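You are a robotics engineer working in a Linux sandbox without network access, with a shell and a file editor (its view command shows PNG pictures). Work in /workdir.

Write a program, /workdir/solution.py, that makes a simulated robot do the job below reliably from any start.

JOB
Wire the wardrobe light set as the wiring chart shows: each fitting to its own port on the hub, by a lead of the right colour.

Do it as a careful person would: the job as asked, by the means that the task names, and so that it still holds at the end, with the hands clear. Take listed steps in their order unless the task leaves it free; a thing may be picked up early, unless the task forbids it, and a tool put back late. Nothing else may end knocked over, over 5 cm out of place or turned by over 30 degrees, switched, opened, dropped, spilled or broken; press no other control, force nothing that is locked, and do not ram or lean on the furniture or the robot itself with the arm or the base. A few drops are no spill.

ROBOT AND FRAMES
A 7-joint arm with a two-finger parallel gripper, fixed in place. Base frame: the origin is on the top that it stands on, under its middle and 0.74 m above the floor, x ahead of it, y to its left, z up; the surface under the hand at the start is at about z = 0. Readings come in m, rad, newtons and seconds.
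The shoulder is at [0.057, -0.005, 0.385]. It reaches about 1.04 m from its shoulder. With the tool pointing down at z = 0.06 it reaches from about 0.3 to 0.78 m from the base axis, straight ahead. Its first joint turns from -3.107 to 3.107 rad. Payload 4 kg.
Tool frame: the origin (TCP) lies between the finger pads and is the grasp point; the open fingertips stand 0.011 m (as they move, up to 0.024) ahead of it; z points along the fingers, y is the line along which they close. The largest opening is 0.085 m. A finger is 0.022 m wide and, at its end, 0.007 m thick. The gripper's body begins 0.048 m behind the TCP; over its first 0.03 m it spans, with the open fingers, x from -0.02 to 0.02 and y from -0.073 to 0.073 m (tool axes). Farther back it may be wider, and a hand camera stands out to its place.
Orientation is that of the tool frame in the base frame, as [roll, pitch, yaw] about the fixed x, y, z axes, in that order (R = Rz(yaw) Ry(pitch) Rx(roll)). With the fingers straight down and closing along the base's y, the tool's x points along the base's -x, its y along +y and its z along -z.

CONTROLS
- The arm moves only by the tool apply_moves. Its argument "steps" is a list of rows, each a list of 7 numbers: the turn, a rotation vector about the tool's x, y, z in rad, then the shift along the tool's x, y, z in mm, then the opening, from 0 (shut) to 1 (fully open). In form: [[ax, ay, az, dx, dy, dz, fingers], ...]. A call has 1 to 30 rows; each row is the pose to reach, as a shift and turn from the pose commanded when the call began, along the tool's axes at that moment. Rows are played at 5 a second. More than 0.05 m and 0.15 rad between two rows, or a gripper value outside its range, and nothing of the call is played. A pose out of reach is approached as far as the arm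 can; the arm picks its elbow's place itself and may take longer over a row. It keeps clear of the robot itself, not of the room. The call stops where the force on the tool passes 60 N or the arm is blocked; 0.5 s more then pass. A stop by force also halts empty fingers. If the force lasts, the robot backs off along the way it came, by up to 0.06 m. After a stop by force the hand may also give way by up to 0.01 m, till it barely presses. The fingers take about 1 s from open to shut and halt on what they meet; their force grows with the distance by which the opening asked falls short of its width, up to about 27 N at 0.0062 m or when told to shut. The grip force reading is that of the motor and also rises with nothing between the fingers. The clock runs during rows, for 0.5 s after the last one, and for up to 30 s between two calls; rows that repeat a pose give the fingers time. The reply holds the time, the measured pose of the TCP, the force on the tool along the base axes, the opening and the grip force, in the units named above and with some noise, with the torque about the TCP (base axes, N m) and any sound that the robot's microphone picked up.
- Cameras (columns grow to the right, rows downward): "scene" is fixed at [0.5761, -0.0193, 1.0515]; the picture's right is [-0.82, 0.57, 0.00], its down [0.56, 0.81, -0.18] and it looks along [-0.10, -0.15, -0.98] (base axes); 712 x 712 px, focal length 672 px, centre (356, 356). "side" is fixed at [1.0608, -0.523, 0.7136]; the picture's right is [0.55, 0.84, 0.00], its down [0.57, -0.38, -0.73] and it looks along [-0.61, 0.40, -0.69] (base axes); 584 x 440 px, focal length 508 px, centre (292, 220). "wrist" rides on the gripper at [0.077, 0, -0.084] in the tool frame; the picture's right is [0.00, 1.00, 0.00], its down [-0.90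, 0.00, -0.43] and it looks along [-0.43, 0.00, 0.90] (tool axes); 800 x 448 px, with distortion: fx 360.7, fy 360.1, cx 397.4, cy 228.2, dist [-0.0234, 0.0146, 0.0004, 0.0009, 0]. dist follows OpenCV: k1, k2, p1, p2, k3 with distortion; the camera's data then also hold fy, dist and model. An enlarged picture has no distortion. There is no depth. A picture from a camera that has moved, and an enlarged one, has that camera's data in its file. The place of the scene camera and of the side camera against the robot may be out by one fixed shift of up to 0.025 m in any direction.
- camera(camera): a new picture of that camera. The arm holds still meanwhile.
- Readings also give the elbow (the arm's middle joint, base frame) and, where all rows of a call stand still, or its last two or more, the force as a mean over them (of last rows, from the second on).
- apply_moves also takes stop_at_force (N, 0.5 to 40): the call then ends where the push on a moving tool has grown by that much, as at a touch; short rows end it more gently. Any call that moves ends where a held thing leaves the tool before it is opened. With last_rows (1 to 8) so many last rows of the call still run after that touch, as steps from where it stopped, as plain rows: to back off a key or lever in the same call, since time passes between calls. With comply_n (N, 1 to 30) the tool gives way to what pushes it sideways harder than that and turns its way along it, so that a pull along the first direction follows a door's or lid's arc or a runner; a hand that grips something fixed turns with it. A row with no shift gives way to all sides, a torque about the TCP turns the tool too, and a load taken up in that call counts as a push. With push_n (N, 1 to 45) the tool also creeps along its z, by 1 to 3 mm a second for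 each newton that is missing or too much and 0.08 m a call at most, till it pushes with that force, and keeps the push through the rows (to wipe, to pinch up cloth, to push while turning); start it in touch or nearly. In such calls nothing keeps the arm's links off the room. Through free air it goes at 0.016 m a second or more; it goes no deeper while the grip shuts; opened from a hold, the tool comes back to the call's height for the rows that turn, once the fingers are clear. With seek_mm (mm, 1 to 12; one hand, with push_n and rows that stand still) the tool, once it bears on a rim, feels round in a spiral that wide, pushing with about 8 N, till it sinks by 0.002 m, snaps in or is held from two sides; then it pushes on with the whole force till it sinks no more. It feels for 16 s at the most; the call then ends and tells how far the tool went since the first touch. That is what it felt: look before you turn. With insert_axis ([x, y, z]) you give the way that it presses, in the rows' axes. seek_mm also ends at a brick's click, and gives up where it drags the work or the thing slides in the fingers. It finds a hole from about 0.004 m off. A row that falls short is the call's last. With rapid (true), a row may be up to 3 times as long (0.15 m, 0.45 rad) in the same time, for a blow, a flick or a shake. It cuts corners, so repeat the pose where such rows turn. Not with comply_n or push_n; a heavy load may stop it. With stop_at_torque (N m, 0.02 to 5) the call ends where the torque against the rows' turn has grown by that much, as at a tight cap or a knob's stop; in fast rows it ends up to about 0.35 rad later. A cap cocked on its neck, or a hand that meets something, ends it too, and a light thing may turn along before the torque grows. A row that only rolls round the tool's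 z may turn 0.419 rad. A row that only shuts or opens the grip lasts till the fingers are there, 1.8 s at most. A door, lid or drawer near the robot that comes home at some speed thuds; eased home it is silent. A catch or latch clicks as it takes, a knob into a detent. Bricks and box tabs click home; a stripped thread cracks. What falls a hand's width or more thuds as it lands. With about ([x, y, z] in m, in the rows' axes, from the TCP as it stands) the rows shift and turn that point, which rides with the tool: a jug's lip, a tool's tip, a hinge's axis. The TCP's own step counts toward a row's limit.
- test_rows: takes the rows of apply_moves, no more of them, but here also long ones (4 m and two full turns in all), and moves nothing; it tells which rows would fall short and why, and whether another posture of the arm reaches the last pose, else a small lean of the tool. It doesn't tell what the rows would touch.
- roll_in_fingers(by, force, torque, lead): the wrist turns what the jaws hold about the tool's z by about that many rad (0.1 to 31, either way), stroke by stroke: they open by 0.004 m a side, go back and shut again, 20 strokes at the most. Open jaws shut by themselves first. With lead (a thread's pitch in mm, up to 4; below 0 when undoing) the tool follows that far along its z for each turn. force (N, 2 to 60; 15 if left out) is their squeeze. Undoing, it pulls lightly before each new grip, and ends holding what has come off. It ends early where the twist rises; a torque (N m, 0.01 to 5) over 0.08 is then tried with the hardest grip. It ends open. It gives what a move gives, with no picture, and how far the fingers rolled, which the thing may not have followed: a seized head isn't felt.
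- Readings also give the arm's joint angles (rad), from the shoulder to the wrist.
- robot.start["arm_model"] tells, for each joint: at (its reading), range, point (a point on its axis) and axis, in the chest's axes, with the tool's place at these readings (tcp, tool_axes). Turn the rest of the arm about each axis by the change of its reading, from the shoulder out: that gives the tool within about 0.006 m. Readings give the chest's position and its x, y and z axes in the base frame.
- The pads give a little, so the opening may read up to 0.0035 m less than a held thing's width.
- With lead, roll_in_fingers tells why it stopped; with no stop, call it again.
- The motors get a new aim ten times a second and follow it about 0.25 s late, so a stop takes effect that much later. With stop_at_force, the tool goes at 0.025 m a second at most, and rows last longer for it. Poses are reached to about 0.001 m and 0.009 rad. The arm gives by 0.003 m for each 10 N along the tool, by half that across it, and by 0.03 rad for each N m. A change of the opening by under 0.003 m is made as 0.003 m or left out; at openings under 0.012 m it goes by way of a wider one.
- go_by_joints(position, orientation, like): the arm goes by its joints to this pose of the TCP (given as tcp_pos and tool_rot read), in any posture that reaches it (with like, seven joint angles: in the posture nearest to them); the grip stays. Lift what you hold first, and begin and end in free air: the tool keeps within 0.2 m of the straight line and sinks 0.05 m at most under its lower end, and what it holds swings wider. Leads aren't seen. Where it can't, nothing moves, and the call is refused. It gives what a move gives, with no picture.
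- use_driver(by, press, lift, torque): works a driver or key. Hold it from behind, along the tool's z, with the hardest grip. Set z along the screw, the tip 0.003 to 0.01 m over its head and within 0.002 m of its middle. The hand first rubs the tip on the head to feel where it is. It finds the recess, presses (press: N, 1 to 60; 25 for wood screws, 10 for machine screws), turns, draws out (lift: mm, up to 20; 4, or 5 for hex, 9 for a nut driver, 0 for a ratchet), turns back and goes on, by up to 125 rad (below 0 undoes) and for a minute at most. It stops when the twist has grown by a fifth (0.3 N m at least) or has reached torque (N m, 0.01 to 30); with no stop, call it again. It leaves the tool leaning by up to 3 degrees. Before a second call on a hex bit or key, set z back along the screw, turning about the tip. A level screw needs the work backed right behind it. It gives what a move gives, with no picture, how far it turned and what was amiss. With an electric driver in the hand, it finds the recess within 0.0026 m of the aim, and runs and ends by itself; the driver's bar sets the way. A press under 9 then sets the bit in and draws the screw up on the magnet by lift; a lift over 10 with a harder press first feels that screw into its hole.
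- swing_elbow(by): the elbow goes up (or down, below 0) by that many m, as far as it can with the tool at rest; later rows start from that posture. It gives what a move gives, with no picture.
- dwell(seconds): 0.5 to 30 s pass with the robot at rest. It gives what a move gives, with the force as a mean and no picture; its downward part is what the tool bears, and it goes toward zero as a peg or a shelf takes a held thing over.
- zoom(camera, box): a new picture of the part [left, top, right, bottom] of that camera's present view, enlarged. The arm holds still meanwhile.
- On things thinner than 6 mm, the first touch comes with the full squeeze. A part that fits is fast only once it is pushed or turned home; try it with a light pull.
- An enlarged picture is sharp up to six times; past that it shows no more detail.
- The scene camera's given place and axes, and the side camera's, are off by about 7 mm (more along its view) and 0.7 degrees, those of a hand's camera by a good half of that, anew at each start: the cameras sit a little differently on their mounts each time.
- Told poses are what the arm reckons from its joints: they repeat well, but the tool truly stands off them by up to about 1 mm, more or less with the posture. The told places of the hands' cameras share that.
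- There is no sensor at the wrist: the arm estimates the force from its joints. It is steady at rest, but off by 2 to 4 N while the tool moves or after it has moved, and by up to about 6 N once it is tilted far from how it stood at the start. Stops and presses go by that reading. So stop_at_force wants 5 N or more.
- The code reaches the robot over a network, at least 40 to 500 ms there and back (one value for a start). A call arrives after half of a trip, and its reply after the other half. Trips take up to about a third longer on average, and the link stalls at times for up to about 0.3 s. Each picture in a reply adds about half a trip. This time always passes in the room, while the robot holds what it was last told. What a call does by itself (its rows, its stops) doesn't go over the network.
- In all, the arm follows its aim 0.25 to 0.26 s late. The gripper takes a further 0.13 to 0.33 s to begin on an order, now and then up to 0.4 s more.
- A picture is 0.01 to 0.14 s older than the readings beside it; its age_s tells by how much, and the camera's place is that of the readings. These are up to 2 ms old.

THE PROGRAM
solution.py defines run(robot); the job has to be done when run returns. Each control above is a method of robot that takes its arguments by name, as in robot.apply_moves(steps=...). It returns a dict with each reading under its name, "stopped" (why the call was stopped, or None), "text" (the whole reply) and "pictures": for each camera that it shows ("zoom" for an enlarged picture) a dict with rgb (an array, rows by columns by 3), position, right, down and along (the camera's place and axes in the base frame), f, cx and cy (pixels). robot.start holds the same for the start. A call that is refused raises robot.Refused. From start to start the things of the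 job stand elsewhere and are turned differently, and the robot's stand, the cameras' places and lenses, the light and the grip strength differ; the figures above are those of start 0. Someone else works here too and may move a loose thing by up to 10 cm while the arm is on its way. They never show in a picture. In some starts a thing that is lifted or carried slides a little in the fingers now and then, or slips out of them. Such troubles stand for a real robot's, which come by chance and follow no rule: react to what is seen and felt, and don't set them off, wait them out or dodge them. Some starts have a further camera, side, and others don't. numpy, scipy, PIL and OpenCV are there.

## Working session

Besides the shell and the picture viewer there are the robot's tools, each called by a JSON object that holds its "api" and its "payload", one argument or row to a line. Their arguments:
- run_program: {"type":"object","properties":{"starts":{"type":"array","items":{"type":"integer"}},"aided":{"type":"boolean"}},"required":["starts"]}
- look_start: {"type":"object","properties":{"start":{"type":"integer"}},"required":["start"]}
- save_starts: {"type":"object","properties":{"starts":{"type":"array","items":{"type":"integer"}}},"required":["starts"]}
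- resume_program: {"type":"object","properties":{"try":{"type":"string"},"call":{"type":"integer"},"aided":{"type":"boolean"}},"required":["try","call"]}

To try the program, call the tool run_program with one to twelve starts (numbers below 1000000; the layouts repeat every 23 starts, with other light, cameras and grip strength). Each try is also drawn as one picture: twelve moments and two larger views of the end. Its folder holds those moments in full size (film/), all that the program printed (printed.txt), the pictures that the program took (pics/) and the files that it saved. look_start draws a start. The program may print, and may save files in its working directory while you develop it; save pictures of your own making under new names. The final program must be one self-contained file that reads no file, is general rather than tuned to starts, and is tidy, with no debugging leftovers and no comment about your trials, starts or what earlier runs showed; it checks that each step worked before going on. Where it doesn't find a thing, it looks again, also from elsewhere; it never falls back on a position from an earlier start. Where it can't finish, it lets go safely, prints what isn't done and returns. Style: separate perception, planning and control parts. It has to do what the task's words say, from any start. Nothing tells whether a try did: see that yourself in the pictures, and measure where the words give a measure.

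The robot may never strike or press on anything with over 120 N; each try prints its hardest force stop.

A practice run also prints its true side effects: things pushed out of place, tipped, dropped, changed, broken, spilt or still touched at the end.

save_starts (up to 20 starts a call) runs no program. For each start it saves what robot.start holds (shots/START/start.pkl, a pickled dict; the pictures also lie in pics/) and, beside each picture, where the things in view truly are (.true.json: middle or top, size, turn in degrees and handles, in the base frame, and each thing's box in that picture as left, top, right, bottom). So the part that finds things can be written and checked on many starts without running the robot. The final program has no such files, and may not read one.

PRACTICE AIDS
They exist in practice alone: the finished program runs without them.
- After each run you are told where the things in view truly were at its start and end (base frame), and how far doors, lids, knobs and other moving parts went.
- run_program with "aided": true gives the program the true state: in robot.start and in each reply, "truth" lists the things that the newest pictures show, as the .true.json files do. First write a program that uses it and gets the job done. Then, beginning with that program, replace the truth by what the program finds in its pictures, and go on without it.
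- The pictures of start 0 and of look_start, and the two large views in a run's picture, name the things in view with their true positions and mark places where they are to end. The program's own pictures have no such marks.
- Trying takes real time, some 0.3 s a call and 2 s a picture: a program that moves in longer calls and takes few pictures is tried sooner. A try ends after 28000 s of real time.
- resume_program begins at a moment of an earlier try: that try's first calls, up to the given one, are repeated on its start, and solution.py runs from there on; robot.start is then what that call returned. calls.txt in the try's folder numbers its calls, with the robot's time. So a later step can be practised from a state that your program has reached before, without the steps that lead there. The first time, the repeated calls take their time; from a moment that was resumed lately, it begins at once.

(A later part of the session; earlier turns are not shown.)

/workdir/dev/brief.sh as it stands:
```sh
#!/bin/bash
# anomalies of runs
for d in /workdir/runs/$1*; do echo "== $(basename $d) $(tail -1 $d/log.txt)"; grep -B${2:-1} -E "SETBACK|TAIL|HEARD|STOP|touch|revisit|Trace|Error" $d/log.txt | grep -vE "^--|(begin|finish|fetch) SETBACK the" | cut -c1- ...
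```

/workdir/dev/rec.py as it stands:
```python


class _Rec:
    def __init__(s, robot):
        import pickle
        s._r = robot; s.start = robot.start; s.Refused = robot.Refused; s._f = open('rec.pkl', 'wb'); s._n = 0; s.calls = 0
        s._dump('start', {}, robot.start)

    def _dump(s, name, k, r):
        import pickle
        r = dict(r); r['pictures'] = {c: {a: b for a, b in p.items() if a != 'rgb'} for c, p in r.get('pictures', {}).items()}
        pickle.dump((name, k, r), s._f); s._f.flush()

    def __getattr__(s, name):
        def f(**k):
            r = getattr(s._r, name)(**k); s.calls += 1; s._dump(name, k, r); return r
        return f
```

{"api": "run_program", "payload": {
  "starts": [1120,1059,1232,1236,1227,1206,1207,1241,1010,1040,1244,1203]
}}

```text
start 1120: the program ran to its end; ended at 1478 s after 688 calls; force stops 0; side effects: none; picture: runs/036_start1120/film.png
truly, at the start (base frame, m): blue lead middle [0.322, 0.331, 0.002]; blue plug middle [0.428, 0.365, 0.006], turned -84.0 degrees; blue plug middle [0.433, 0.321, 0.006], turned -84.0 degrees; white lead middle [0.107, 0.263, 0.003]; white plug middle [0.218, 0.294, 0.006], turned -82.0 degrees; white plug middle [0.212, 0.254, 0.006], turned -82.0 degrees; red lead middle [0.184, 0.204, 0.002]; red plug middle [0.292, 0.176, 0.006], turned -116.0 degrees; red plug middle [0.273, 0.136, 0.006], turned -116.0 degrees; white lead middle [0.124, -0.234, 0.003]; white plug middle [0.216, -0.168, 0.005], turned -59.0 degrees; white plug middle [0.227, -0.206, 0.005], turned -61.0 degrees; blue lead middle [0.192, -0.292, 0.003]; blue plug middle [0.299, -0.264, 0.005], turned -86.0 degrees; blue plug middle [0.303, -0.305, 0.005], turned -90.0 degrees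; white lead middle [0.126, -0.327, 0.002]
truly, at the end (base frame, m): blue lead middle [0.255, -0.1, 0.026]; blue plug middle [0.296, 0.007, 0.032], turned -89.0 degrees; blue plug middle [0.386, -0.16, 0.075], turned -90.0 degrees; white lead middle [0.253, 0.075, 0.028]; white plug middle [0.387, 0.13, 0.075], turned -90.0 degrees; white plug middle [0.297, -0.027, 0.032], turned -91.0 degrees; red lead middle [0.272, 0.01, 0.054]; red plug middle [0.387, 0.03, 0.076], turned -89.0 degrees; red plug middle [0.297, 0.075, 0.032], turned -90.0 degrees; white lead middle [0.255, -0.171, 0.028]; white plug middle [0.296, -0.061, 0.032], turned -90.0 degrees; white plug middle [0.386, -0.238, 0.075], turned -90.0 degrees; blue lead middle [0.261, 0.143, 0.034]; blue plug middle [0.297, 0.041, 0.032], turned -90.0 degrees; blue plug middle [0.386, 0.215, 0.076], turned -90.0 degrees; white lead middle [0.261, -0.124, 0.039]
Wired: LEFT DOOR to A (blue).
Wired: SPOT to 1 (white).
Wired: DRIVER to IN (red).
Wired: DRAWER to 3 (white).
Wired: RIGHT DOOR to B (blue).
Wired: HINGE to 2 (white).

start 1059: the program ran to its end; ended at 1309 s after 607 calls; force stops 0; side effects: none; picture: runs/036_start1059/film.png
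truly, at the start (base frame, m): blue lead middle [0.236, -0.128, 0.002]; blue plug middle [0.15, -0.058, 0.006], turned 39.0 degrees; blue plug middle [0.184, -0.03, 0.006], turned 39.0 degrees; white lead middle [0.403, -0.101, 0.002]; white plug middle [0.296, -0.07, 0.006], turned 63.0 degrees; white plug middle [0.317, -0.031, 0.006], turned 63.0 degrees; red lead middle [0.492, -0.04, 0.002]; red plug middle [0.4, 0.022, 0.006], turned 44.0 degrees; red plug middle [0.431, 0.053, 0.006], turned 44.0 degrees; white lead middle [0.68, 0.161, 0.002]; white plug middle [0.594, 0.231, 0.006], turned 39.0 degrees; white plug middle [0.628, 0.259, 0.006], turned 39.0 degrees; blue lead middle [0.702, 0.254, 0.002]; blue plug middle [0.646, 0.35, 0.006], turned 19.0 degrees; blue plug middle [0.688, 0.364, 0.006], turned 19.0 degrees; white lead middle [0.616, 0.44, 0.002]
truly, at the end (base frame, m): blue lead middle [0.549, 0.207, 0.034]; blue plug middle [0.512, 0.351, 0.076], turned 45.0 degrees; blue plug middle [0.457, 0.169, 0.032], turned 45.0 degrees; white lead middle [0.59, 0.255, 0.027]; white plug middle [0.567, 0.406, 0.076], turned 45.0 degrees; white plug middle [0.505, 0.217, 0.032], turned 45.0 degrees; red lead middle [0.423, 0.085, 0.034]; red plug middle [0.377, 0.217, 0.075], turned 45.0 degrees; red plug middle [0.409, 0.121, 0.032], turned 46.0 degrees; white lead middle [0.439, 0.091, 0.027]; white plug middle [0.307, 0.146, 0.075], turned 44.0 degrees; white plug middle [0.481, 0.193, 0.032], turned 45.0 degrees; blue lead middle [0.387, 0.038, 0.03]; blue plug middle [0.247, 0.086, 0.075], turned 45.0 degrees; blue plug middle [0.433, 0.145, 0.032], turned 45.0 degrees; white lead middle [0.513, 0.18, 0.046]
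Wired: LEFT DOOR to A (blue).
Wired: SPOT to 1 (white).
Wired: DRIVER to IN (red).
Wired: DRAWER to 3 (white).
Wired: RIGHT DOOR to B (blue).
Wired: HINGE to 2 (white).

start 1232: the program ran to its end; ended at 1325 s after 562 calls; force stops 0; side effects: none; picture: runs/036_start1232/film.png
truly, at the start (base frame, m): blue lead middle [0.892, 0.245, 0.002]; blue plug middle [0.9, 0.134, 0.006], turned 173.0 degrees; blue plug middle [0.856, 0.14, 0.006], turned 173.0 degrees; white lead middle [0.835, 0.351, 0.002]; white plug middle [0.813, 0.242, 0.006], turned 157.0 degrees; white plug middle [0.772, 0.259, 0.006], turned 157.0 degrees; red lead middle [0.658, 0.429, 0.002]; red plug middle [0.624, 0.323, 0.006], turned 151.0 degrees; red plug middle [0.586, 0.345, 0.006], turned 151.0 degrees; white lead middle [0.376, 0.401, 0.002]; white plug middle [0.429, 0.304, 0.006], turned -163.0 degrees; white plug middle [0.387, 0.29, 0.006], turned -163.0 degrees; blue lead middle [0.185, 0.405, 0.002]; blue plug middle [0.217, 0.298, 0.006], turned -175.0 degrees; blue plug middle [0.173, 0.294, 0.006], turned -175.0 degrees; white lead middle [0.046, 0.392, 0.002]
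truly, at the end (base frame, m): blue lead middle [0.627, 0.281, 0.03]; blue plug middle [0.541, 0.253, 0.032], turned -180.0 degrees; blue plug middle [0.715, 0.163, 0.076], turned -180.0 degrees; white lead middle [0.571, 0.295, 0.028]; white plug middle [0.63, 0.163, 0.075], turned -1.0 degrees; white plug middle [0.473, 0.254, 0.032], turned 179.0 degrees; red lead middle [0.514, 0.292, 0.037]; red plug middle [0.575, 0.253, 0.032], turned 0.0 degrees; red plug middle [0.53, 0.163, 0.076], turned 0.0 degrees; white lead middle [0.328, 0.294, 0.028]; white plug middle [0.439, 0.253, 0.032], turned -179.0 degrees; white plug middle [0.262, 0.163, 0.075], turned 180.0 degrees; blue lead middle [0.413, 0.294, 0.03]; blue plug middle [0.34, 0.163, 0.075], turned -180.0 degrees; blue plug middle [0.507, 0.253, 0.032], turned -180.0 degrees; white lead middle [0.374, 0.288, 0.035]
Wired: LEFT DOOR to A (blue).
Wired: SPOT to 1 (white).
Wired: DRIVER to IN (red).
Wired: DRAWER to 3 (white).
Wired: RIGHT DOOR to B (blue).
Wired: HINGE to 2 (white).

start 1236: the program ran to its end; ended at 1206 s after 549 calls; force stops 0; side effects: none; picture: runs/036_start1236/film.png
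truly, at the start (base frame, m): blue lead middle [0.345, 0.746, 0.002]; blue plug middle [0.416, 0.831, 0.006], turned -51.0 degrees; blue plug middle [0.444, 0.797, 0.006], turned -51.0 degrees; white lead middle [0.146, 0.617, 0.003]; white plug middle [0.255, 0.616, 0.005], turned -101.0 degrees; white plug middle [0.252, 0.582, 0.005], turned -97.0 degrees; red lead middle [0.2, 0.632, 0.002]; red plug middle [0.29, 0.657, 0.006], turned -105.0 degrees; red plug middle [0.323, 0.609, 0.006], turned -87.0 degrees; white lead middle [0.199, 0.271, 0.002]; white plug middle [0.31, 0.266, 0.006], turned -104.0 degrees; white plug middle [0.3, 0.223, 0.006], turned -104.0 degrees; blue lead middle [0.198, 0.118, 0.002]; blue plug middle [0.296, 0.172, 0.006], turned -73.0 degrees; blue plug middle [0.309, 0.13, 0.006], turned -73.0 degrees; white lead middle [0.314, 0.038, 0.002]
truly, at the end (base frame, m): blue lead middle [0.253, 0.598, 0.029]; blue plug middle [0.387, 0.665, 0.076], turned -90.0 degrees; blue plug middle [0.297, 0.491, 0.032], turned -90.0 degrees; white lead middle [0.254, 0.526, 0.027]; white plug middle [0.387, 0.58, 0.075], turned -90.0 degrees; white plug middle [0.297, 0.423, 0.032], turned -90.0 degrees; red lead middle [0.255, 0.493, 0.042]; red plug middle [0.387, 0.48, 0.076], turned 90.0 degrees; red plug middle [0.297, 0.525, 0.032], turned 90.0 degrees; white lead middle [0.255, 0.278, 0.029]; white plug middle [0.297, 0.389, 0.032], turned -90.0 degrees; white plug middle [0.387, 0.212, 0.076], turned -90.0 degrees; blue lead middle [0.253, 0.351, 0.029]; blue plug middle [0.297, 0.457, 0.032], turned -89.0 degrees; blue plug middle [0.387, 0.29, 0.075], turned -90.0 degrees; white lead middle [0.255, 0.396, 0.037]
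Wired: LEFT DOOR to A (blue).
Wired: SPOT to 1 (white).
Wired: DRIVER to IN (red).
Wired: DRAWER to 3 (white).
Wired: RIGHT DOOR to B (blue).
Wired: HINGE to 2 (white).

start 1227: the program ran to its end; ended at 1136 s after 541 calls; force stops 0; side effects: none; picture: runs/036_start1227/film.png
truly, at the start (base frame, m): blue lead middle [0.629, 0.179, 0.002]; blue plug middle [0.697, 0.09, 0.006], turned -154.0 degrees; blue plug middle [0.657, 0.071, 0.006], turned -154.0 degrees; white lead middle [0.373, 0.128, 0.003]; white plug middle [0.482, 0.12, 0.005], turned -108.0 degrees; white plug middle [0.473, 0.076, 0.005], turned -108.0 degrees; red lead middle [0.331, 0.088, 0.003]; red plug middle [0.386, -0.015, 0.005], turned -158.0 degrees; red plug middle [0.342, -0.017, 0.006], turned -162.0 degrees; white lead middle [0.105, -0.228, 0.003]; white plug middle [0.214, -0.252, 0.005], turned -112.0 degrees; white plug middle [0.195, -0.291, 0.006], turned -114.0 degrees; blue lead middle [0.048, -0.253, 0.003]; blue plug middle [0.125, -0.327, 0.006], turned -147.0 degrees; blue plug middle [0.103, -0.352, 0.006], turned -141.0 degrees; white lead middle [-0.077, -0.346, 0.002]
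truly, at the end (base frame, m): blue lead middle [0.391, 0.032, 0.028]; blue plug middle [0.531, -0.015, 0.076], turned -134.0 degrees; blue plug middle [0.345, -0.075, 0.032], turned -135.0 degrees; white lead middle [0.332, -0.037, 0.029]; white plug middle [0.297, -0.123, 0.032], turned -135.0 degrees; white plug middle [0.471, -0.075, 0.076], turned -135.0 degrees; red lead middle [0.362, -0.017, 0.038]; red plug middle [0.369, -0.051, 0.032], turned 46.0 degrees; red plug middle [0.401, -0.146, 0.075], turned 45.0 degrees; white lead middle [0.228, -0.212, 0.036]; white plug middle [0.273, -0.147, 0.032], turned -135.0 degrees; white plug middle [0.211, -0.335, 0.075], turned -135.0 degrees; blue lead middle [0.226, -0.136, 0.025]; blue plug middle [0.266, -0.28, 0.076], turned -135.0 degrees; blue plug middle [0.321, -0.099, 0.032], turned -135.0 degrees; white lead middle [0.204, -0.175, 0.031]
Wired: LEFT DOOR to A (blue).
Wired: SPOT to 1 (white).
Wired: DRIVER to IN (red).
Wired: DRAWER to 3 (white).
Wired: RIGHT DOOR to B (blue).
Wired: HINGE to 2 (white).

start 1206: the program ran to its end; ended at 1091 s after 538 calls; force stops 0; side effects: none; picture: runs/036_start1206/film.png
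truly, at the start (base frame, m): blue lead middle [0.758, -0.478, 0.002]; blue plug middle [0.67, -0.547, 0.006], turned 117.0 degrees; blue plug middle [0.65, -0.508, 0.006], turned 117.0 degrees; white lead middle [0.79, -0.281, 0.002]; white plug middle [0.716, -0.364, 0.006], turned 127.0 degrees; white plug middle [0.69, -0.329, 0.006], turned 127.0 degrees; red lead middle [0.69, -0.143, 0.002]; red plug middle [0.589, -0.191, 0.006], turned 104.0 degrees; red plug middle [0.578, -0.148, 0.006], turned 104.0 degrees; white lead middle [0.421, 0.105, 0.002]; white plug middle [0.399, -0.003, 0.006], turned 158.0 degrees; white plug middle [0.359, 0.013, 0.006], turned 158.0 degrees; blue lead middle [0.31, 0.144, 0.002]; blue plug middle [0.296, 0.033, 0.006], turned 161.0 degrees; blue plug middle [0.255, 0.047, 0.006], turned 162.0 degrees; white lead middle [0.344, 0.215, 0.003]
truly, at the end (base frame, m): blue lead middle [0.421, -0.074, 0.029]; blue plug middle [0.285, -0.125, 0.075], turned -45.0 degrees; blue plug middle [0.467, -0.179, 0.032], turned -45.0 degrees; white lead middle [0.398, -0.061, 0.033]; white plug middle [0.395, -0.107, 0.032], turned 135.0 degrees; white plug middle [0.345, -0.185, 0.075], turned 136.0 degrees; red lead middle [0.503, -0.155, 0.033]; red plug middle [0.515, -0.228, 0.032], turned 135.0 degrees; red plug middle [0.42, -0.259, 0.076], turned 135.0 degrees; white lead middle [0.37, -0.024, 0.029]; white plug middle [0.419, -0.131, 0.032], turned 136.0 degrees; white plug middle [0.23, -0.07, 0.076], turned 135.0 degrees; blue lead middle [0.579, -0.247, 0.036]; blue plug middle [0.55, -0.39, 0.076], turned -45.0 degrees; blue plug middle [0.491, -0.203, 0.032], turned 135.0 degrees; white lead middle [0.535, -0.205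, 0.03]
Wired: LEFT DOOR to A (blue).
Wired: SPOT to 1 (white).
Wired: DRIVER to IN (red).
Wired: DRAWER to 3 (white).
Wired: RIGHT DOOR to B (blue).
Wired: HINGE to 2 (white).

start 1207: the program ran to its end; ended at 1420 s after 632 calls; force stops 0; side effects: none; picture: runs/036_start1207/film.png
truly, at the start (base frame, m): blue lead middle [0.113, 0.738, 0.002]; blue plug middle [0.196, 0.812, 0.006], turned -60.0 degrees; blue plug middle [0.218, 0.774, 0.006], turned -60.0 degrees; white lead middle [0.209, 0.744, 0.004]; white plug middle [0.323, 0.747, 0.006], turned -120.0 degrees; white plug middle [0.302, 0.709, 0.006], turned -120.0 degrees; red lead middle [0.211, 0.586, 0.002]; red plug middle [0.298, 0.655, 0.006], turned -63.0 degrees; red plug middle [0.318, 0.616, 0.006], turned -63.0 degrees; white lead middle [0.146, 0.267, 0.002]; white plug middle [0.254, 0.294, 0.006], turned -87.0 degrees; white plug middle [0.256, 0.25, 0.006], turned -87.0 degrees; blue lead middle [0.156, 0.194, 0.003]; blue plug middle [0.268, 0.195, 0.006], turned -100.0 degrees; blue plug middle [0.255, 0.143, 0.006], turned -105.0 degrees; white lead middle [0.242, 0.156, 0.002]
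truly, at the end (base frame, m): blue lead middle [0.268, 0.361, 0.032]; blue plug middle [0.297, 0.457, 0.032], turned -90.0 degrees; blue plug middle [0.386, 0.29, 0.076], turned -91.0 degrees; white lead middle [0.279, 0.311, 0.036]; white plug middle [0.297, 0.355, 0.032], turned -91.0 degrees; white plug middle [0.387, 0.375, 0.076], turned -90.0 degrees; red lead middle [0.26, 0.463, 0.041]; red plug middle [0.297, 0.525, 0.032], turned 89.0 degrees; red plug middle [0.387, 0.48, 0.075], turned -91.0 degrees; white lead middle [0.257, 0.504, 0.028]; white plug middle [0.297, 0.423, 0.032], turned -90.0 degrees; white plug middle [0.387, 0.58, 0.075], turned -90.0 degrees; blue lead middle [0.295, 0.591, 0.03]; blue plug middle [0.297, 0.491, 0.032], turned 91.0 degrees; blue plug middle [0.387, 0.665, 0.076], turned -91.0 degrees; white lead middle [0.256, 0.278, 0.028]
Wired: LEFT DOOR to A (blue).
Wired: SPOT to 1 (white).
Wired: DRIVER to IN (red).
Wired: DRAWER to 3 (white).
Wired: RIGHT DOOR to B (blue).
Wired: HINGE to 2 (white).

start 1241: the program ran to its end; ended at 1310 s after 634 calls; force stops 0; side effects: none; picture: runs/036_start1241/film.png
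truly, at the start (base frame, m): blue lead middle [0.326, 0.743, 0.002]; blue plug middle [0.417, 0.806, 0.006], turned -66.0 degrees; blue plug middle [0.435, 0.766, 0.006], turned -66.0 degrees; white lead middle [0.14, 0.636, 0.004]; white plug middle [0.243, 0.677, 0.005], turned -80.0 degrees; white plug middle [0.251, 0.633, 0.006], turned -80.0 degrees; red lead middle [0.238, 0.638, 0.006]; red plug middle [0.352, 0.648, 0.006], turned -114.0 degrees; red plug middle [0.335, 0.608, 0.005], turned -114.0 degrees; white lead middle [0.19, 0.252, 0.002]; white plug middle [0.283, 0.266, 0.006], turned -68.0 degrees; white plug middle [0.3, 0.225, 0.006], turned -68.0 degrees; blue lead middle [0.12, 0.229, 0.002]; blue plug middle [0.227, 0.197, 0.006], turned -118.0 degrees; blue plug middle [0.206, 0.159, 0.006], turned -118.0 degrees; white lead middle [0.3, 0.038, 0.002]
truly, at the end (base frame, m): blue lead middle [0.264, 0.602, 0.033]; blue plug middle [0.387, 0.665, 0.076], turned 89.0 degrees; blue plug middle [0.297, 0.491, 0.032], turned 90.0 degrees; white lead middle [0.277, 0.508, 0.038]; white plug middle [0.387, 0.58, 0.075], turned 89.0 degrees; white plug middle [0.296, 0.423, 0.032], turned -90.0 degrees; red lead middle [0.251, 0.483, 0.04]; red plug middle [0.297, 0.525, 0.032], turned 90.0 degrees; red plug middle [0.387, 0.48, 0.075], turned -90.0 degrees; white lead middle [0.253, 0.291, 0.032]; white plug middle [0.297, 0.389, 0.032], turned -89.0 degrees; white plug middle [0.387, 0.212, 0.076], turned -90.0 degrees; blue lead middle [0.254, 0.35, 0.027]; blue plug middle [0.297, 0.457, 0.032], turned -89.0 degrees; blue plug middle [0.387, 0.29, 0.075], turned -90.0 degrees; white lead middle [0.255, 0.391, 0.034]
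Wired: LEFT DOOR to A (blue).
Wired: SPOT to 1 (white).
Wired: DRIVER to IN (red).
Wired: DRAWER to 3 (white).
Wired: RIGHT DOOR to B (blue).
Wired: HINGE to 2 (white).

start 1010: the program ran to its end; ended at 1259 s after 577 calls; force stops 0; side effects: none; picture: runs/036_start1010/film.png
truly, at the start (base frame, m): blue lead middle [0.301, -0.318, 0.002]; blue plug middle [0.223, -0.239, 0.006], turned 33.0 degrees; blue plug middle [0.259, -0.215, 0.006], turned 33.0 degrees; white lead middle [0.381, -0.125, 0.002]; white plug middle [0.271, -0.11, 0.006], turned 71.0 degrees; white plug middle [0.285, -0.068, 0.006], turned 71.0 degrees; red lead middle [0.545, -0.084, 0.002]; red plug middle [0.46, -0.012, 0.006], turned 38.0 degrees; red plug middle [0.495, 0.016, 0.006], turned 38.0 degrees; white lead middle [0.659, 0.154, 0.002]; white plug middle [0.586, 0.238, 0.006], turned 30.0 degrees; white plug middle [0.624, 0.26, 0.006], turned 30.0 degrees; blue lead middle [0.799, 0.238, 0.004]; blue plug middle [0.69, 0.254, 0.006], turned 66.0 degrees; blue plug middle [0.709, 0.312, 0.006], turned 59.0 degrees; white lead middle [0.8, 0.274, 0.004]
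truly, at the end (base frame, m): blue lead middle [0.562, 0.142, 0.028]; blue plug middle [0.457, 0.099, 0.032], turned 45.0 degrees; blue plug middle [0.512, 0.28, 0.076], turned 45.0 degrees; white lead middle [0.598, 0.193, 0.035]; white plug middle [0.506, 0.146, 0.032], turned -135.0 degrees; white plug middle [0.567, 0.335, 0.076], turned -135.0 degrees; red lead middle [0.475, 0.048, 0.037]; red plug middle [0.409, 0.051, 0.032], turned 45.0 degrees; red plug middle [0.377, 0.146, 0.075], turned -135.0 degrees; white lead middle [0.438, 0.02, 0.027]; white plug middle [0.307, 0.075, 0.075], turned 45.0 degrees; white plug middle [0.481, 0.122, 0.032], turned 45.0 degrees; blue lead middle [0.388, -0.034, 0.032]; blue plug middle [0.247, 0.015, 0.076], turned 45.0 degrees; blue plug middle [0.433, 0.075, 0.032], turned 45.0 degrees; white lead middle [0.508, 0.106, 0.048]
Wired: LEFT DOOR to A (blue).
Wired: SPOT to 1 (white).
Wired: DRIVER to IN (red).
Wired: DRAWER to 3 (white).
Wired: RIGHT DOOR to B (blue).
Wired: HINGE to 2 (white).

start 1040: the program ran to its end; ended at 1309 s after 606 calls; force stops 0; side effects: none; picture: runs/036_start1040/film.png
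truly, at the start (base frame, m): blue lead middle [0.185, 0.799, 0.002]; blue plug middle [0.289, 0.84, 0.006], turned -80.0 degrees; blue plug middle [0.297, 0.797, 0.006], turned -80.0 degrees; white lead middle [0.278, 0.759, 0.002]; white plug middle [0.389, 0.781, 0.006], turned -95.0 degrees; white plug middle [0.385, 0.737, 0.006], turned -95.0 degrees; red lead middle [0.101, 0.661, 0.002]; red plug middle [0.213, 0.666, 0.006], turned -99.0 degrees; red plug middle [0.206, 0.622, 0.006], turned -99.0 degrees; white lead middle [0.181, 0.278, 0.002]; white plug middle [0.292, 0.27, 0.006], turned -105.0 degrees; white plug middle [0.28, 0.228, 0.006], turned -105.0 degrees; blue lead middle [0.248, 0.186, 0.002]; blue plug middle [0.359, 0.193, 0.006], turned -98.0 degrees; blue plug middle [0.353, 0.149, 0.006], turned -98.0 degrees; white lead middle [0.322, 0.081, 0.002]
truly, at the end (base frame, m): blue lead middle [0.255, 0.601, 0.032]; blue plug middle [0.297, 0.491, 0.032], turned 90.0 degrees; blue plug middle [0.387, 0.665, 0.076], turned 89.0 degrees; white lead middle [0.251, 0.366, 0.056]; white plug middle [0.297, 0.355, 0.033], turned -84.0 degrees; white plug middle [0.387, 0.375, 0.076], turned 83.0 degrees; red lead middle [0.276, 0.547, 0.035]; red plug middle [0.387, 0.48, 0.075], turned -89.0 degrees; red plug middle [0.297, 0.525, 0.032], turned -89.0 degrees; white lead middle [0.266, 0.503, 0.024]; white plug middle [0.296, 0.423, 0.032], turned -90.0 degrees; white plug middle [0.387, 0.58, 0.075], turned -90.0 degrees; blue lead middle [0.254, 0.35, 0.028]; blue plug middle [0.297, 0.457, 0.032], turned -90.0 degrees; blue plug middle [0.387, 0.29, 0.075], turned -90.0 degrees; white lead middle [0.268, 0.274, 0.035]
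Wired: LEFT DOOR to A (blue).
Wired: SPOT to 1 (white).
Wired: DRIVER to IN (red).
Wired: DRAWER to 3 (white).
Wired: RIGHT DOOR to B (blue).
Wired: HINGE to 2 (white).

start 1244: the program ran to its end; ended at 1386 s after 595 calls; force stops 0; side effects: none; picture: runs/036_start1244/film.png
truly, at the start (base frame, m): blue lead middle [0.828, 0.213, 0.002]; blue plug middle [0.902, 0.129, 0.006], turned -150.0 degrees; blue plug middle [0.864, 0.107, 0.006], turned -150.0 degrees; white lead middle [0.755, 0.415, 0.002]; white plug middle [0.8, 0.313, 0.006], turned -167.0 degrees; white plug middle [0.757, 0.304, 0.006], turned -167.0 degrees; red lead middle [0.64, 0.419, 0.002]; red plug middle [0.648, 0.307, 0.006], turned 172.0 degrees; red plug middle [0.604, 0.313, 0.006], turned 172.0 degrees; white lead middle [0.393, 0.435, 0.002]; white plug middle [0.44, 0.335, 0.006], turned -166.0 degrees; white plug middle [0.398, 0.324, 0.006], turned -166.0 degrees; blue lead middle [0.306, 0.351, 0.002]; blue plug middle [0.296, 0.24, 0.006], turned 163.0 degrees; blue plug middle [0.253, 0.252, 0.006], turned 163.0 degrees; white lead middle [0.036, 0.39, 0.002]
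truly, at the end (base frame, m): blue lead middle [0.416, 0.287, 0.037]; blue plug middle [0.507, 0.253, 0.032], turned 0.0 degrees; blue plug middle [0.34, 0.163, 0.076], turned 0.0 degrees; white lead middle [0.374, 0.287, 0.034]; white plug middle [0.405, 0.253, 0.032], turned -180.0 degrees; white plug middle [0.425, 0.163, 0.076], turned -180.0 degrees; red lead middle [0.522, 0.299, 0.038]; red plug middle [0.53, 0.163, 0.075], turned 0.0 degrees; red plug middle [0.575, 0.253, 0.032], turned 0.0 degrees; white lead middle [0.557, 0.295, 0.029]; white plug middle [0.473, 0.253, 0.032], turned 180.0 degrees; white plug middle [0.63, 0.163, 0.076], turned -180.0 degrees; blue lead middle [0.648, 0.274, 0.035]; blue plug middle [0.715, 0.163, 0.076], turned -6.0 degrees; blue plug middle [0.541, 0.253, 0.032], turned 179.0 degrees; white lead middle [0.33, 0.295, 0.027]
Wired: LEFT DOOR to A (blue).
Wired: SPOT to 1 (white).
Wired: DRIVER to IN (red).
Wired: DRAWER to 3 (white).
Wired: RIGHT DOOR to B (blue).
Wired: HINGE to 2 (white).

start 1203: the program ran to its end; ended at 1173 s after 587 calls; force stops 0; side effects: none; picture: runs/036_start1203/film.png
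truly, at the start (base frame, m): blue lead middle [0.101, 0.701, 0.003]; blue plug middle [0.213, 0.718, 0.006], turned -93.0 degrees; blue plug middle [0.207, 0.671, 0.006], turned -93.0 degrees; white lead middle [0.216, 0.675, 0.002]; white plug middle [0.308, 0.737, 0.006], turned -67.0 degrees; white plug middle [0.325, 0.696, 0.006], turned -67.0 degrees; red lead middle [0.094, 0.588, 0.002]; red plug middle [0.204, 0.605, 0.006], turned -93.0 degrees; red plug middle [0.202, 0.561, 0.006], turned -93.0 degrees; white lead middle [0.132, 0.342, 0.002]; white plug middle [0.241, 0.36, 0.006], turned -92.0 degrees; white plug middle [0.24, 0.316, 0.006], turned -92.0 degrees; blue lead middle [0.168, 0.155, 0.002]; blue plug middle [0.271, 0.197, 0.006], turned -79.0 degrees; blue plug middle [0.279, 0.154, 0.006], turned -79.0 degrees; white lead middle [0.221, 0.047, 0.002]
truly, at the end (base frame, m): blue lead middle [0.259, 0.368, 0.03]; blue plug middle [0.387, 0.29, 0.075], turned -90.0 degrees; blue plug middle [0.297, 0.457, 0.032], turned -90.0 degrees; white lead middle [0.256, 0.28, 0.03]; white plug middle [0.387, 0.212, 0.075], turned 90.0 degrees; white plug middle [0.297, 0.389, 0.032], turned 90.0 degrees; red lead middle [0.263, 0.459, 0.045]; red plug middle [0.387, 0.48, 0.075], turned 89.0 degrees; red plug middle [0.297, 0.525, 0.032], turned -90.0 degrees; white lead middle [0.26, 0.504, 0.031]; white plug middle [0.297, 0.423, 0.032], turned -90.0 degrees; white plug middle [0.387, 0.58, 0.075], turned -90.0 degrees; blue lead middle [0.256, 0.595, 0.03]; blue plug middle [0.387, 0.665, 0.075], turned 90.0 degrees; blue plug middle [0.296, 0.491, 0.032], turned -90.0 degrees; white lead middle [0.254, 0.405, 0.043]
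Wired: LEFT DOOR to A (blue).
Wired: SPOT to 1 (white).
Wired: DRIVER to IN (red).
Wired: DRAWER to 3 (white).
Wired: RIGHT DOOR to B (blue).
Wired: HINGE to 2 (white).
```

```bash
cd /workdir/dev; ls; cat build.sh; wc -l src/*; ./brief.sh 036 | head -150
```

```text
ba.py
base.py
brief.sh
build.sh
charts.pkl
cloud.npy
e1.py
e10.py
e11.py
e2.py
e3.py
e4.py
e5.py
e6.py
e7.py
e8.py
e9.py
ed.py
frame.npy
ikfit.py
kfit.py
kits.pkl
lib.py
limit.py
m2.py
maps.py
meas.py
meas2.py
mkx.py
mm.py
montage.py
ports.py
probe.py
rec.py
src
src_v1
src_v2
src_v3
src_v4
src_v5
stage1.py
stiff.py
survey.pkl
t10.py
t11.py
t12.py
t13.py
t14.py
t15.py
t16.py
t17.py
t18.py
t2.py
t3.py
t4.py
t5.py
t6.py
t7.py
t8.py
t9.py
t_cast.py
t_cast2.py
t_chart.py
t_cmp.py
t_ext.py
t_kit.py
t_kit2.py
t_kit3.py
t_m.py
tail.py
truths.py
util.py
x1.py
x2.py
#!/bin/bash
# build.sh final | build.sh [dev [extra.py]]
cd /workdir/dev
python - "$@" <<'P'
import glob,sys,ast
files=sorted(glob.glob('src/*.py'))
if sys.argv[1:2]!=['final']: files+=['rec.py','tail.py']+sys.argv[2:]
s='\n\n\n'.join(open(f).read().strip('\n') for f in files)+'\n'
ast.parse(s); open('../solution.py','w').write(s); print(s.count('\n'),'lines')
P
   180 src/10_base.py
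   106 src/20_picture.py
   220 src/30_kit.py
   472 src/40_leads.py
   259 src/50_paths.py
   417 src/60_tasks.py
   160 src/70_control.py
   321 src/80_skills.py
   197 src/90_job.py
  2332 total
== 036_start1010 [577 1680s] END
== 036_start1040 [606 1752s] END
== 036_start1059 [607 1733s] END
== 036_start1120 [686 1899s] END
[65 247s] piece blue False [ 0.1387 -0.3164  0.0023] moved [ 0.  -0.3  0.5] axis [ 0.9998 -0.02    0.    ] clutter 0.00
[69 252s] STOP stopped in row 3: the force on the tool changed by as much as was asked; the commanded pos [-1.   1.5  3.2]
[88 319s] scene 4 r-147,-38:360x2.5 r-187,-19:360x2.5 b-375,119:372 b336,-263:372 b-332,126:372 b289,-269:368 w196,-84:356 w351,-200:364 w337,-230:364 w-303,-92:360 w158,
[89 324s] call SETBACK go_by_joints was refused: it found no way there; nothing moved
[89 324s] posture False [-1.39  0.33 -1.51  1.74 -2.69 -1.71  0.37]
[89 324s] call SETBACK go_by_joints was refused: it found no way there; nothing moved
[90 331s] posture True [-1.39  0.33 -1.51  1.74 -2.69 -1.71  0.37]
[90 331s] approach_once SETBACK the arm has no way on from here
[132 431s] press 0.0068 [-0.1, -0.1, -0.6] F[1, -17, 5] s0 | [-0.2, -0.1, -0.8] F[2, -23, 4] s0 | [-0.2, 1.5, -0.5] F[2, -26, 4] s1 | [-0.1, 1.7, -0.3] F[1, -27, 1] s1 | 
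[134 432s] TAIL
== 036_start1203 [585 1593s] END
[190 550s] scene 1 b-13,-225:368
[191 553s] call SETBACK go_by_joints was refused: it found no way there; nothing moved
[191 553s] posture False [ 1.58  0.43  0.    1.19 -0.    1.52 -2.48]
[191 553s] call SETBACK go_by_joints was refused: it found no way there; nothing moved
== 036_start1206 [534 1512s] END
[99 339s] scene 5 w196,-72:360x3.0 w77,-268:360 w156,-88:360x3.0 w-324,-57:360 w-280,-63:360
[100 345s] call SETBACK go_by_joints was refused: it found no way there; nothing moved
[244 755s] scene 1 w-328,-55:120? w286,-167:360 w-284,-61:136?
[245 759s] call SETBACK go_by_joints was refused: it found no way there; nothing moved
[245 759s] posture False [-0.6   0.44 -1.68  1.7   0.44  1.5  -1.88]
[245 760s] call SETBACK go_by_joints was refused: it found no way there; nothing moved
[245 760s] posture False [-0.6   0.44 -1.68  1.7   0.44  1.5  -1.88]
[245 760s] call SETBACK go_by_joints was refused: it found no way there; nothing moved
== 036_start1207 [631 1907s] END
[159 543s] DID begin [3, 7] 
[160 547s] call SETBACK go_by_joints was refused: it found no way there; nothing moved
== 036_start1227 [541 1632s] END
[166 588s] press 0.0072 [0.1, 0.2, -0.4] F[1, -20, 3] s1 | [0.1, 1.2, -0.0] F[1, -18, 1] s1 | [0.2, 1.2, 0.1] F[0, -3, 2] s1
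[168 590s] TAIL
== 036_start1232 [556 1726s] END
[407 1258s] scene 5 r170,-339:368 r473,-325:368 w389,-57:356 w431,-41:356
[408 1265s] call SETBACK go_by_joints was refused: it found no way there; nothing moved
[408 1265s] posture False [ 0.7   0.22 -0.99  1.63  0.24  1.62  0.2 ]
[408 1266s] call SETBACK go_by_joints was refused: it found no way there; nothing moved
[408 1266s] posture False [1.51 0.11 0.   1.66 0.1  1.59 0.4 ]
[408 1266s] call SETBACK go_by_joints was refused: it found no way there; nothing moved
[408 1266s] posture False [ 0.13  0.29 -1.62  1.73  0.31  1.55  0.13]
[408 1267s] call SETBACK go_by_joints was refused: it found no way there; nothing moved
[408 1267s] posture False [ 0.13  0.13 -1.43  1.73  0.17  1.5   0.33]
[408 1268s] call SETBACK go_by_joints was refused: it found no way there; nothing moved
[408 1268s] posture False [ 0.53  0.36 -1.33  1.63  0.36  1.67  0.02]
[408 1268s] call SETBACK go_by_joints was refused: it found no way there; nothing moved
== 036_start1236 [549 1597s] END
== 036_start1241 [634 1791s] END
[43 153s] piece white False [0.15   0.2944 0.0018] moved [-0.1 -0.3  0. ] axis [-0.9835  0.1809  0.    ] clutter 0.00
[47 159s] STOP stopped in row 4: the force on the tool changed by as much as was asked; the commanded pos [-0.7 -0.2  1.2]
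[327 923s] press 0.008 [-0.1, -0.1, 0.0] F[2, -20, 3] s0 | [0.0, 0.0, 0.0] F[1, -24, 4] s0 | [0.1, 0.2, -0.2] F[0, -28, 6] s0 | [0.5, 1.6, -1.2] F[0, -29, 6] s0 | [0.9, 4
[329 925s] TAIL
== 036_start1244 [595 1775s] END
```

```bash
cd /workdir/dev; cat lib.py | head -60; cat rec.py; cat tail.py; for d in ../runs/036_*; do echo $d; tail -3 $d/printed.txt | cut -c1-200; done
```

```text
import glob
exec(''.join(open(f).read() for f in sorted(glob.glob('/workdir/dev/src/*.py'))))
from util import *; from montage import load,mont
import time
np.set_printoptions(precision=3,suppress=True,linewidth=170)
class Run:
    def __init__(s,name):
        s.name=name; s.L=loadrec(name); s.D=loaddump(name); c=[k for n,i,k in s.D if n=='calib'][-1]; s.kit=Pose(*c['kit']); s.error=c['error']
    def of(s,name): return [(i,k) for n,i,k in s.D if n==name]
    def state(s,i):
        while 'tcp_pos' not in s.L[i][2]: i-=1
        return s.L[i][2]
    def pose(s,i):
        r=s.state(i); return Pose(np.array(r['tcp_pos']),Rotation.from_euler('xyz',r['tool_rot']).as_matrix())
    def pic(s,i): return Picture(withrgb(dict(list(s.L[i][2]['pictures'].values())[0])),s.state(i)['finger_gap']).remount(s.error)
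    def lastpics(s,i,n): return [s.pic(j) for j in [j for j in range(1,i+1) if s.L[j][2]['pictures']][-n:]]
def outlined(p,centre,axis,parts,im=None,col=(255,255,0)):
    im=np.uint8(p.rgb).copy() if im is None else im
    for u,v in p.project(plug_outline(centre,axis,p.camera.pos,parts)[0]): cv2.circle(im,(int(round(u)),int(round(v))),1,col,-1)
    return im

def rig(R):
    paths=Paths(Chain(R.L[0][2])); ch=R.of('chart')[-1][1]['chart']; paths.room=Room(R.kit,Pose(*ch)); return paths,Carries(paths,R.kit,WIRES)
def why(paths,joints,path):
    j=np.array([joints]); lo=np.full(4,9.)
    for row,p in enumerate(path):
        m=j
        for s in (.5,1,1):
            c,e=paths.chain.step(m,p.pos[None],p.rot[None]); m=m+s*c
        b,f=paths.room.clearances(p.pos[None],p.rot[None]); a=paths.room.arm_clearance(paths.chain.forward(m)[2])
        v=dict(err=0.02-e[0],jump=.6-np.abs(m-j).max(),margin=paths.chain.margin(m)[0]-.02,body=b[0],arm=a[0],fing=f[0],wrist=abs(m[0,5])-.05)
        j=m; bad=[k for k in v if v[k]<0]; lo=np.minimum(lo,[v['margin'],min(v['body'],v['arm']),v['fing'],v['wrist']])
        if bad: return f'row {row}/{len(path)} {bad} q={np.round(m[0],2)} pos={p.pos}'
    return f'ok {lo}'
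WIRES=[Wire(h,6+i,c) for i,(h,c) in enumerate(zip((1,3,0,5,2,4),('blue','white','red','white','blue','white')))]

def scene_at(R,i,colours=None):
    k=dict(R.of('scene'))[i]; paths,C=rig(R); paths.room=Room(R.kit,Pose(*R.of('chart')[-1][1]['chart']),k['ports']); table=TableMap(R.kit)
    for p in R.lastpics(i,k['n']): table.add(p,paths.room.screens)
    return paths,C,Scene(table,colours or k['colour'],k['ports']),np.array(R.state(i)['joint angles'])
def drawn(s):
    table=s.table
    im = np.uint8(np.clip(table.layers @ np.array([[255, 40, 40], [60, 90, 255], [255, 255, 255], [20, 70, 30]]) + 35 * (table.quality > 0)[..., None], 0, 255) * (0.5 + 0.5 * s.top[..., None]))
    for i, c in enumerate(s.loose + list(s.seated.values())):
        cv2.polylines(im, [np.int32(table.cells(c.points)) + (2 if i % 2 else -2)], False, (255, 255, 0) if c.far_plug else (255, 0, 255), 1)
        a, b = np.int32(table.cells(c.plug.at(np.array([0, .04])))); cv2.arrowedLine(im, tuple(map(int, a)), tuple(map(int, b)), (0, 255, 255) if i<len(s.loose) else (255,160,0), 2)
    return im[::-1]


class _Rec:
    def __init__(s, robot):
        import pickle
        s._r = robot; s.start = robot.start; s.Refused = robot.Refused; s._f = open('rec.pkl', 'wb'); s._n = 0; s.calls = 0
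        s._dump('start', {}, robot.start)

    def _dump(s, name, k, r):
        import pickle
        r = dict(r); r['pictures'] = {c: {a: b for a, b in p.items() if a != 'rgb'} for c, p in r.get('pictures', {}).items()}
        pickle.dump((name, k, r), s._f); s._f.flush()

    def __getattr__(s, name):
        def f(**k):
            r = getattr(s._r, name)(**k); s.calls += 1; s._dump(name, k, r); return r
        return f


# ---- dev only ----
def _instrument(robot):
    import sys, time, pickle, traceback
    log = open('log.txt', 'w', buffering=1); t0 = time.time(); G = globals(); np.set_printoptions(precision=4, suppress=True, linewidth=200)
    dump = open('dump.pkl', 'wb')
    def say(*a): print(f'[{robot.calls} {time.time()-t0:.0f}s]', *a, file=log)
    def keep(name, **k): pickle.dump((name, robot.calls, k), dump); dump.flush()
    def P(p): return None if p is None else (p.colour, p.centre, p.axis, p.is_plug)
    def wrap(owner, name, after):
        f = owner[name] if isinstance(owner, dict) else getattr(owner, name)
        def g(*a, **k):
            try: r = f(*a, **k)
            except Setback as e: say(name, 'SETBACK', e); raise
            try: after(r, *a, **k)
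            except Exception: say(traceback.format_exc())
            return r
        owner.__setitem__(name, g) if isinstance(owner, dict) else setattr(owner, name, g)
    def scene(r, s, table, colour, ports):
        ports = dict(ports)
        im = np.uint8(np.clip(table.layers @ np.array([[255, 40, 40], [60, 90, 255], [255, 255, 255], [20, 70, 30]]) + 35 * (table.quality > 0)[..., None], 0, 255) * (0.5 + 0.5 * s.top[..., None]))
        for i, c in enumerate(s.loose + list(s.seated.values())):
            cv2.polylines(im, [np.int32(table.cells(c.points)) + (2 if i % 2 else -2)], False, (255, 255, 0) if c.far_plug else (255, 0, 255), 1)
            a, b = np.int32(table.cells(c.plug.at(np.array([0, .04])))); cv2.arrowedLine(im, tuple(map(int, a)), tuple(map(int, b)), (0, 255, 255), 2)
        cv2.imwrite(f'map_{robot.calls:04d}.jpg', im[::-1, :, ::-1])
        keep('scene', colour=colour, ports=ports, n=len(table.cameras))
        say('scene', len(table.cameras) // 2, *['%s%d,%d:%d%s%s' % (c.plug.colour[0], *np.int32(1000 * table.kit.inner(c.plug.centre)[:2]), len(c.points) * 4, '' if c.far_plug else '?', 'x%.1f' % s.crossings(c) if s.crossings(c) > .3 else '') for c in s.loose])
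    wrap(Scene, '__init__', scene)
    wrap(Arm, 'read', lambda r, s, reply: setattr(s, 'force', np.array(reply['wrist_force'])))
    wrap(G, 'calibrate', lambda r, s, k: (say('calib', len(s), len(s[-1][1]), r[0].pos, r[1] * 1000, '%.2f' % r[2]), keep('calib', kit=(r[0].pos, r[0].rot), error=r[1])))
    wrap(G, 'locate_kit', lambda r, *a: say('kit', r[0].pos, '%.2f' % r[1]))
    wrap(G, 'shown_table_colour', lambda r, *a: say('colour', r))
    wrap(Arm, 'approach_once', lambda r, *a: None)
    wrap(G, 'locate_chart', lambda r, p, k: (say('chart', k.inner(r[0].pos), '%.2f' % r[1]), keep('chart', chart=(r[0].pos, r[0].rot))))
    wrap(G, 'read_chart', lambda r, *a: say('read', r and ' '.join(f'{w.hub}{w.colour[0]}' for w in r)))
    wrap(G, 'measure_piece', lambda r, p, e: (keep('piece', expected=P(e), got=r and P(r[0])), say('piece', e.colour, e.is_plug, r and ('%s moved %s axis %s clutter %.2f' % (r[0].centre, np.round((r[0].centre - e.centre) * 1000, 1), r[0].axis, r[1])))))
    wrap(G, 'measure_held_plug', lambda r, p, t, h: (keep('held', tool=(t.pos, t.rot), held=P(h), got=P(r)), say('held', np.round(h.centre * 1000, 1), '%.3f' % pitch_of(h), '->', r and '%s %.3f' % (np.round(r.centre * 1000, 1), pitch_of(r)))))
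    wrap(G, 'measure_plugged', lambda r, p, k, m, c, parts: (keep('gap', mouth=m, colour=c, parts=parts), say('gap', parts, r and '%.1f %s' % (seat_gap(r, m) * 1000, np.round(r.axis @ k.rot, 3)[::2]))))
    wrap(Fitter, 'line_up', lambda r, s, port, roll: say('line_up', PORT_NAMES[port], 'roll %.2f' % roll, 'hole', np.round((s.kit.inner(r) - PORTS[port]) * 1000, 1)))
    wrap(Fitter, 'take', lambda r, s, *a: say('took', 'pitch %.2f' % pitch_of(s.held), 'gap', s.arm.gap, np.round(s.held.centre * 1000, 1), 'z', s.arm.pose.pos[2], s.arm.force, 'cost %.1f' % a[1].cost))
    wrap(Fitter, 'learn_from_touch', lambda r, s, *a: say('touch', np.round(s.held.centre * 1000, 1)))
    wrap(Fitter, 'press_by_tail', lambda r, s, *a: say('TAIL'))
    wrap(Arm, 'call', lambda r, s, *a, **k: [say('HEARD', h) for h in re.findall('heard: (.*)', r['text']) if h.strip() != 'snap'] + [say('STOP', r['stopped'][:90], s.force) for _ in [0] if r.get('stopped')])
    wrap(Fitter, 'wiggle', lambda r, s, pose, *a: say('wiggle', r, np.round((s.arm.pose.pos - pose.pos) @ s.kit.rot * 1000, 1), 'F', np.round(s.arm.force @ s.kit.rot, 1)))
    press = Fitter.press
    def pressed(s, *a, **k):
        p0 = s.arm.pose; f = Arm.follow; out = []
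        def follow(arm, *b, **c):
            r = f(arm, *b, **c); out.append('%s F%s s%d%s' % (np.round((arm.pose.pos - p0.pos) @ s.kit.rot * 1000, 1).tolist(), np.int32(np.round(arm.force @ s.kit.rot)).tolist(), 'snap' in arm.heard, ' ' + r if r else '')); return r
        Arm.follow = follow
        try: return press(s, *a, **k)
        finally: Arm.follow = f; say('press', s.arm.gap, ' | '.join(out))
    Fitter.press = pressed
    wrap(Arm, 'change_posture', lambda r, s, p, q: say('posture', r, np.round(q, 2)))
    for name in ('begin', 'finish', 'inspect', 'revisit'): wrap(Job, name, lambda r, s, *a, name=name: say('DID', name, sorted(s.fitter.home), s.doubtful or ''))
    wrap(Job, 'fetch', lambda r, s, h, c, n: r or say('unreachable', h.piece.colour, h.piece.is_plug, np.int32(1000 * s.kit.inner(h.piece.centre)), c.keywords.get('port')))
    recover = Job.recover
    def limited(s):
        recover(s); s.n = getattr(s, 'n', 0) + 1
        if s.n >= 10: s.due_steps = lambda: []
    Job.recover = limited
    return say


_run = run


def run(robot):
    import traceback
    robot = _Rec(robot); say = _instrument(robot)
    try: _run(robot)
    except Exception: say(traceback.format_exc()); print(traceback.format_exc()[-900:])
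    say('END')
../runs/036_start1010
Wired: DRAWER to 3 (white).
Wired: RIGHT DOOR to B (blue).
Wired: HINGE to 2 (white).
../runs/036_start1040
Wired: DRAWER to 3 (white).
Wired: RIGHT DOOR to B (blue).
Wired: HINGE to 2 (white).
../runs/036_start1059
Wired: DRAWER to 3 (white).
Wired: RIGHT DOOR to B (blue).
Wired: HINGE to 2 (white).
../runs/036_start1120
Wired: DRAWER to 3 (white).
Wired: RIGHT DOOR to B (blue).
Wired: HINGE to 2 (white).
../runs/036_start1203
Wired: DRAWER to 3 (white).
Wired: RIGHT DOOR to B (blue).
Wired: HINGE to 2 (white).
../runs/036_start1206
Wired: DRAWER to 3 (white).
Wired: RIGHT DOOR to B (blue).
Wired: HINGE to 2 (white).
../runs/036_start1207
Wired: DRAWER to 3 (white).
Wired: RIGHT DOOR to B (blue).
Wired: HINGE to 2 (white).
../runs/036_start1227
Wired: DRAWER to 3 (white).
Wired: RIGHT DOOR to B (blue).
Wired: HINGE to 2 (white).
../runs/036_start1232
Wired: DRAWER to 3 (white).
Wired: RIGHT DOOR to B (blue).
Wired: HINGE to 2 (white).
../runs/036_start1236
Wired: DRAWER to 3 (white).
Wired: RIGHT DOOR to B (blue).
Wired: HINGE to 2 (white).
../runs/036_start1241
Wired: DRAWER to 3 (white).
Wired: RIGHT DOOR to B (blue).
Wired: HINGE to 2 (white).
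../runs/036_start1244
Wired: DRAWER to 3 (white).
Wired: RIGHT DOOR to B (blue).
Wired: HINGE to 2 (white).
```

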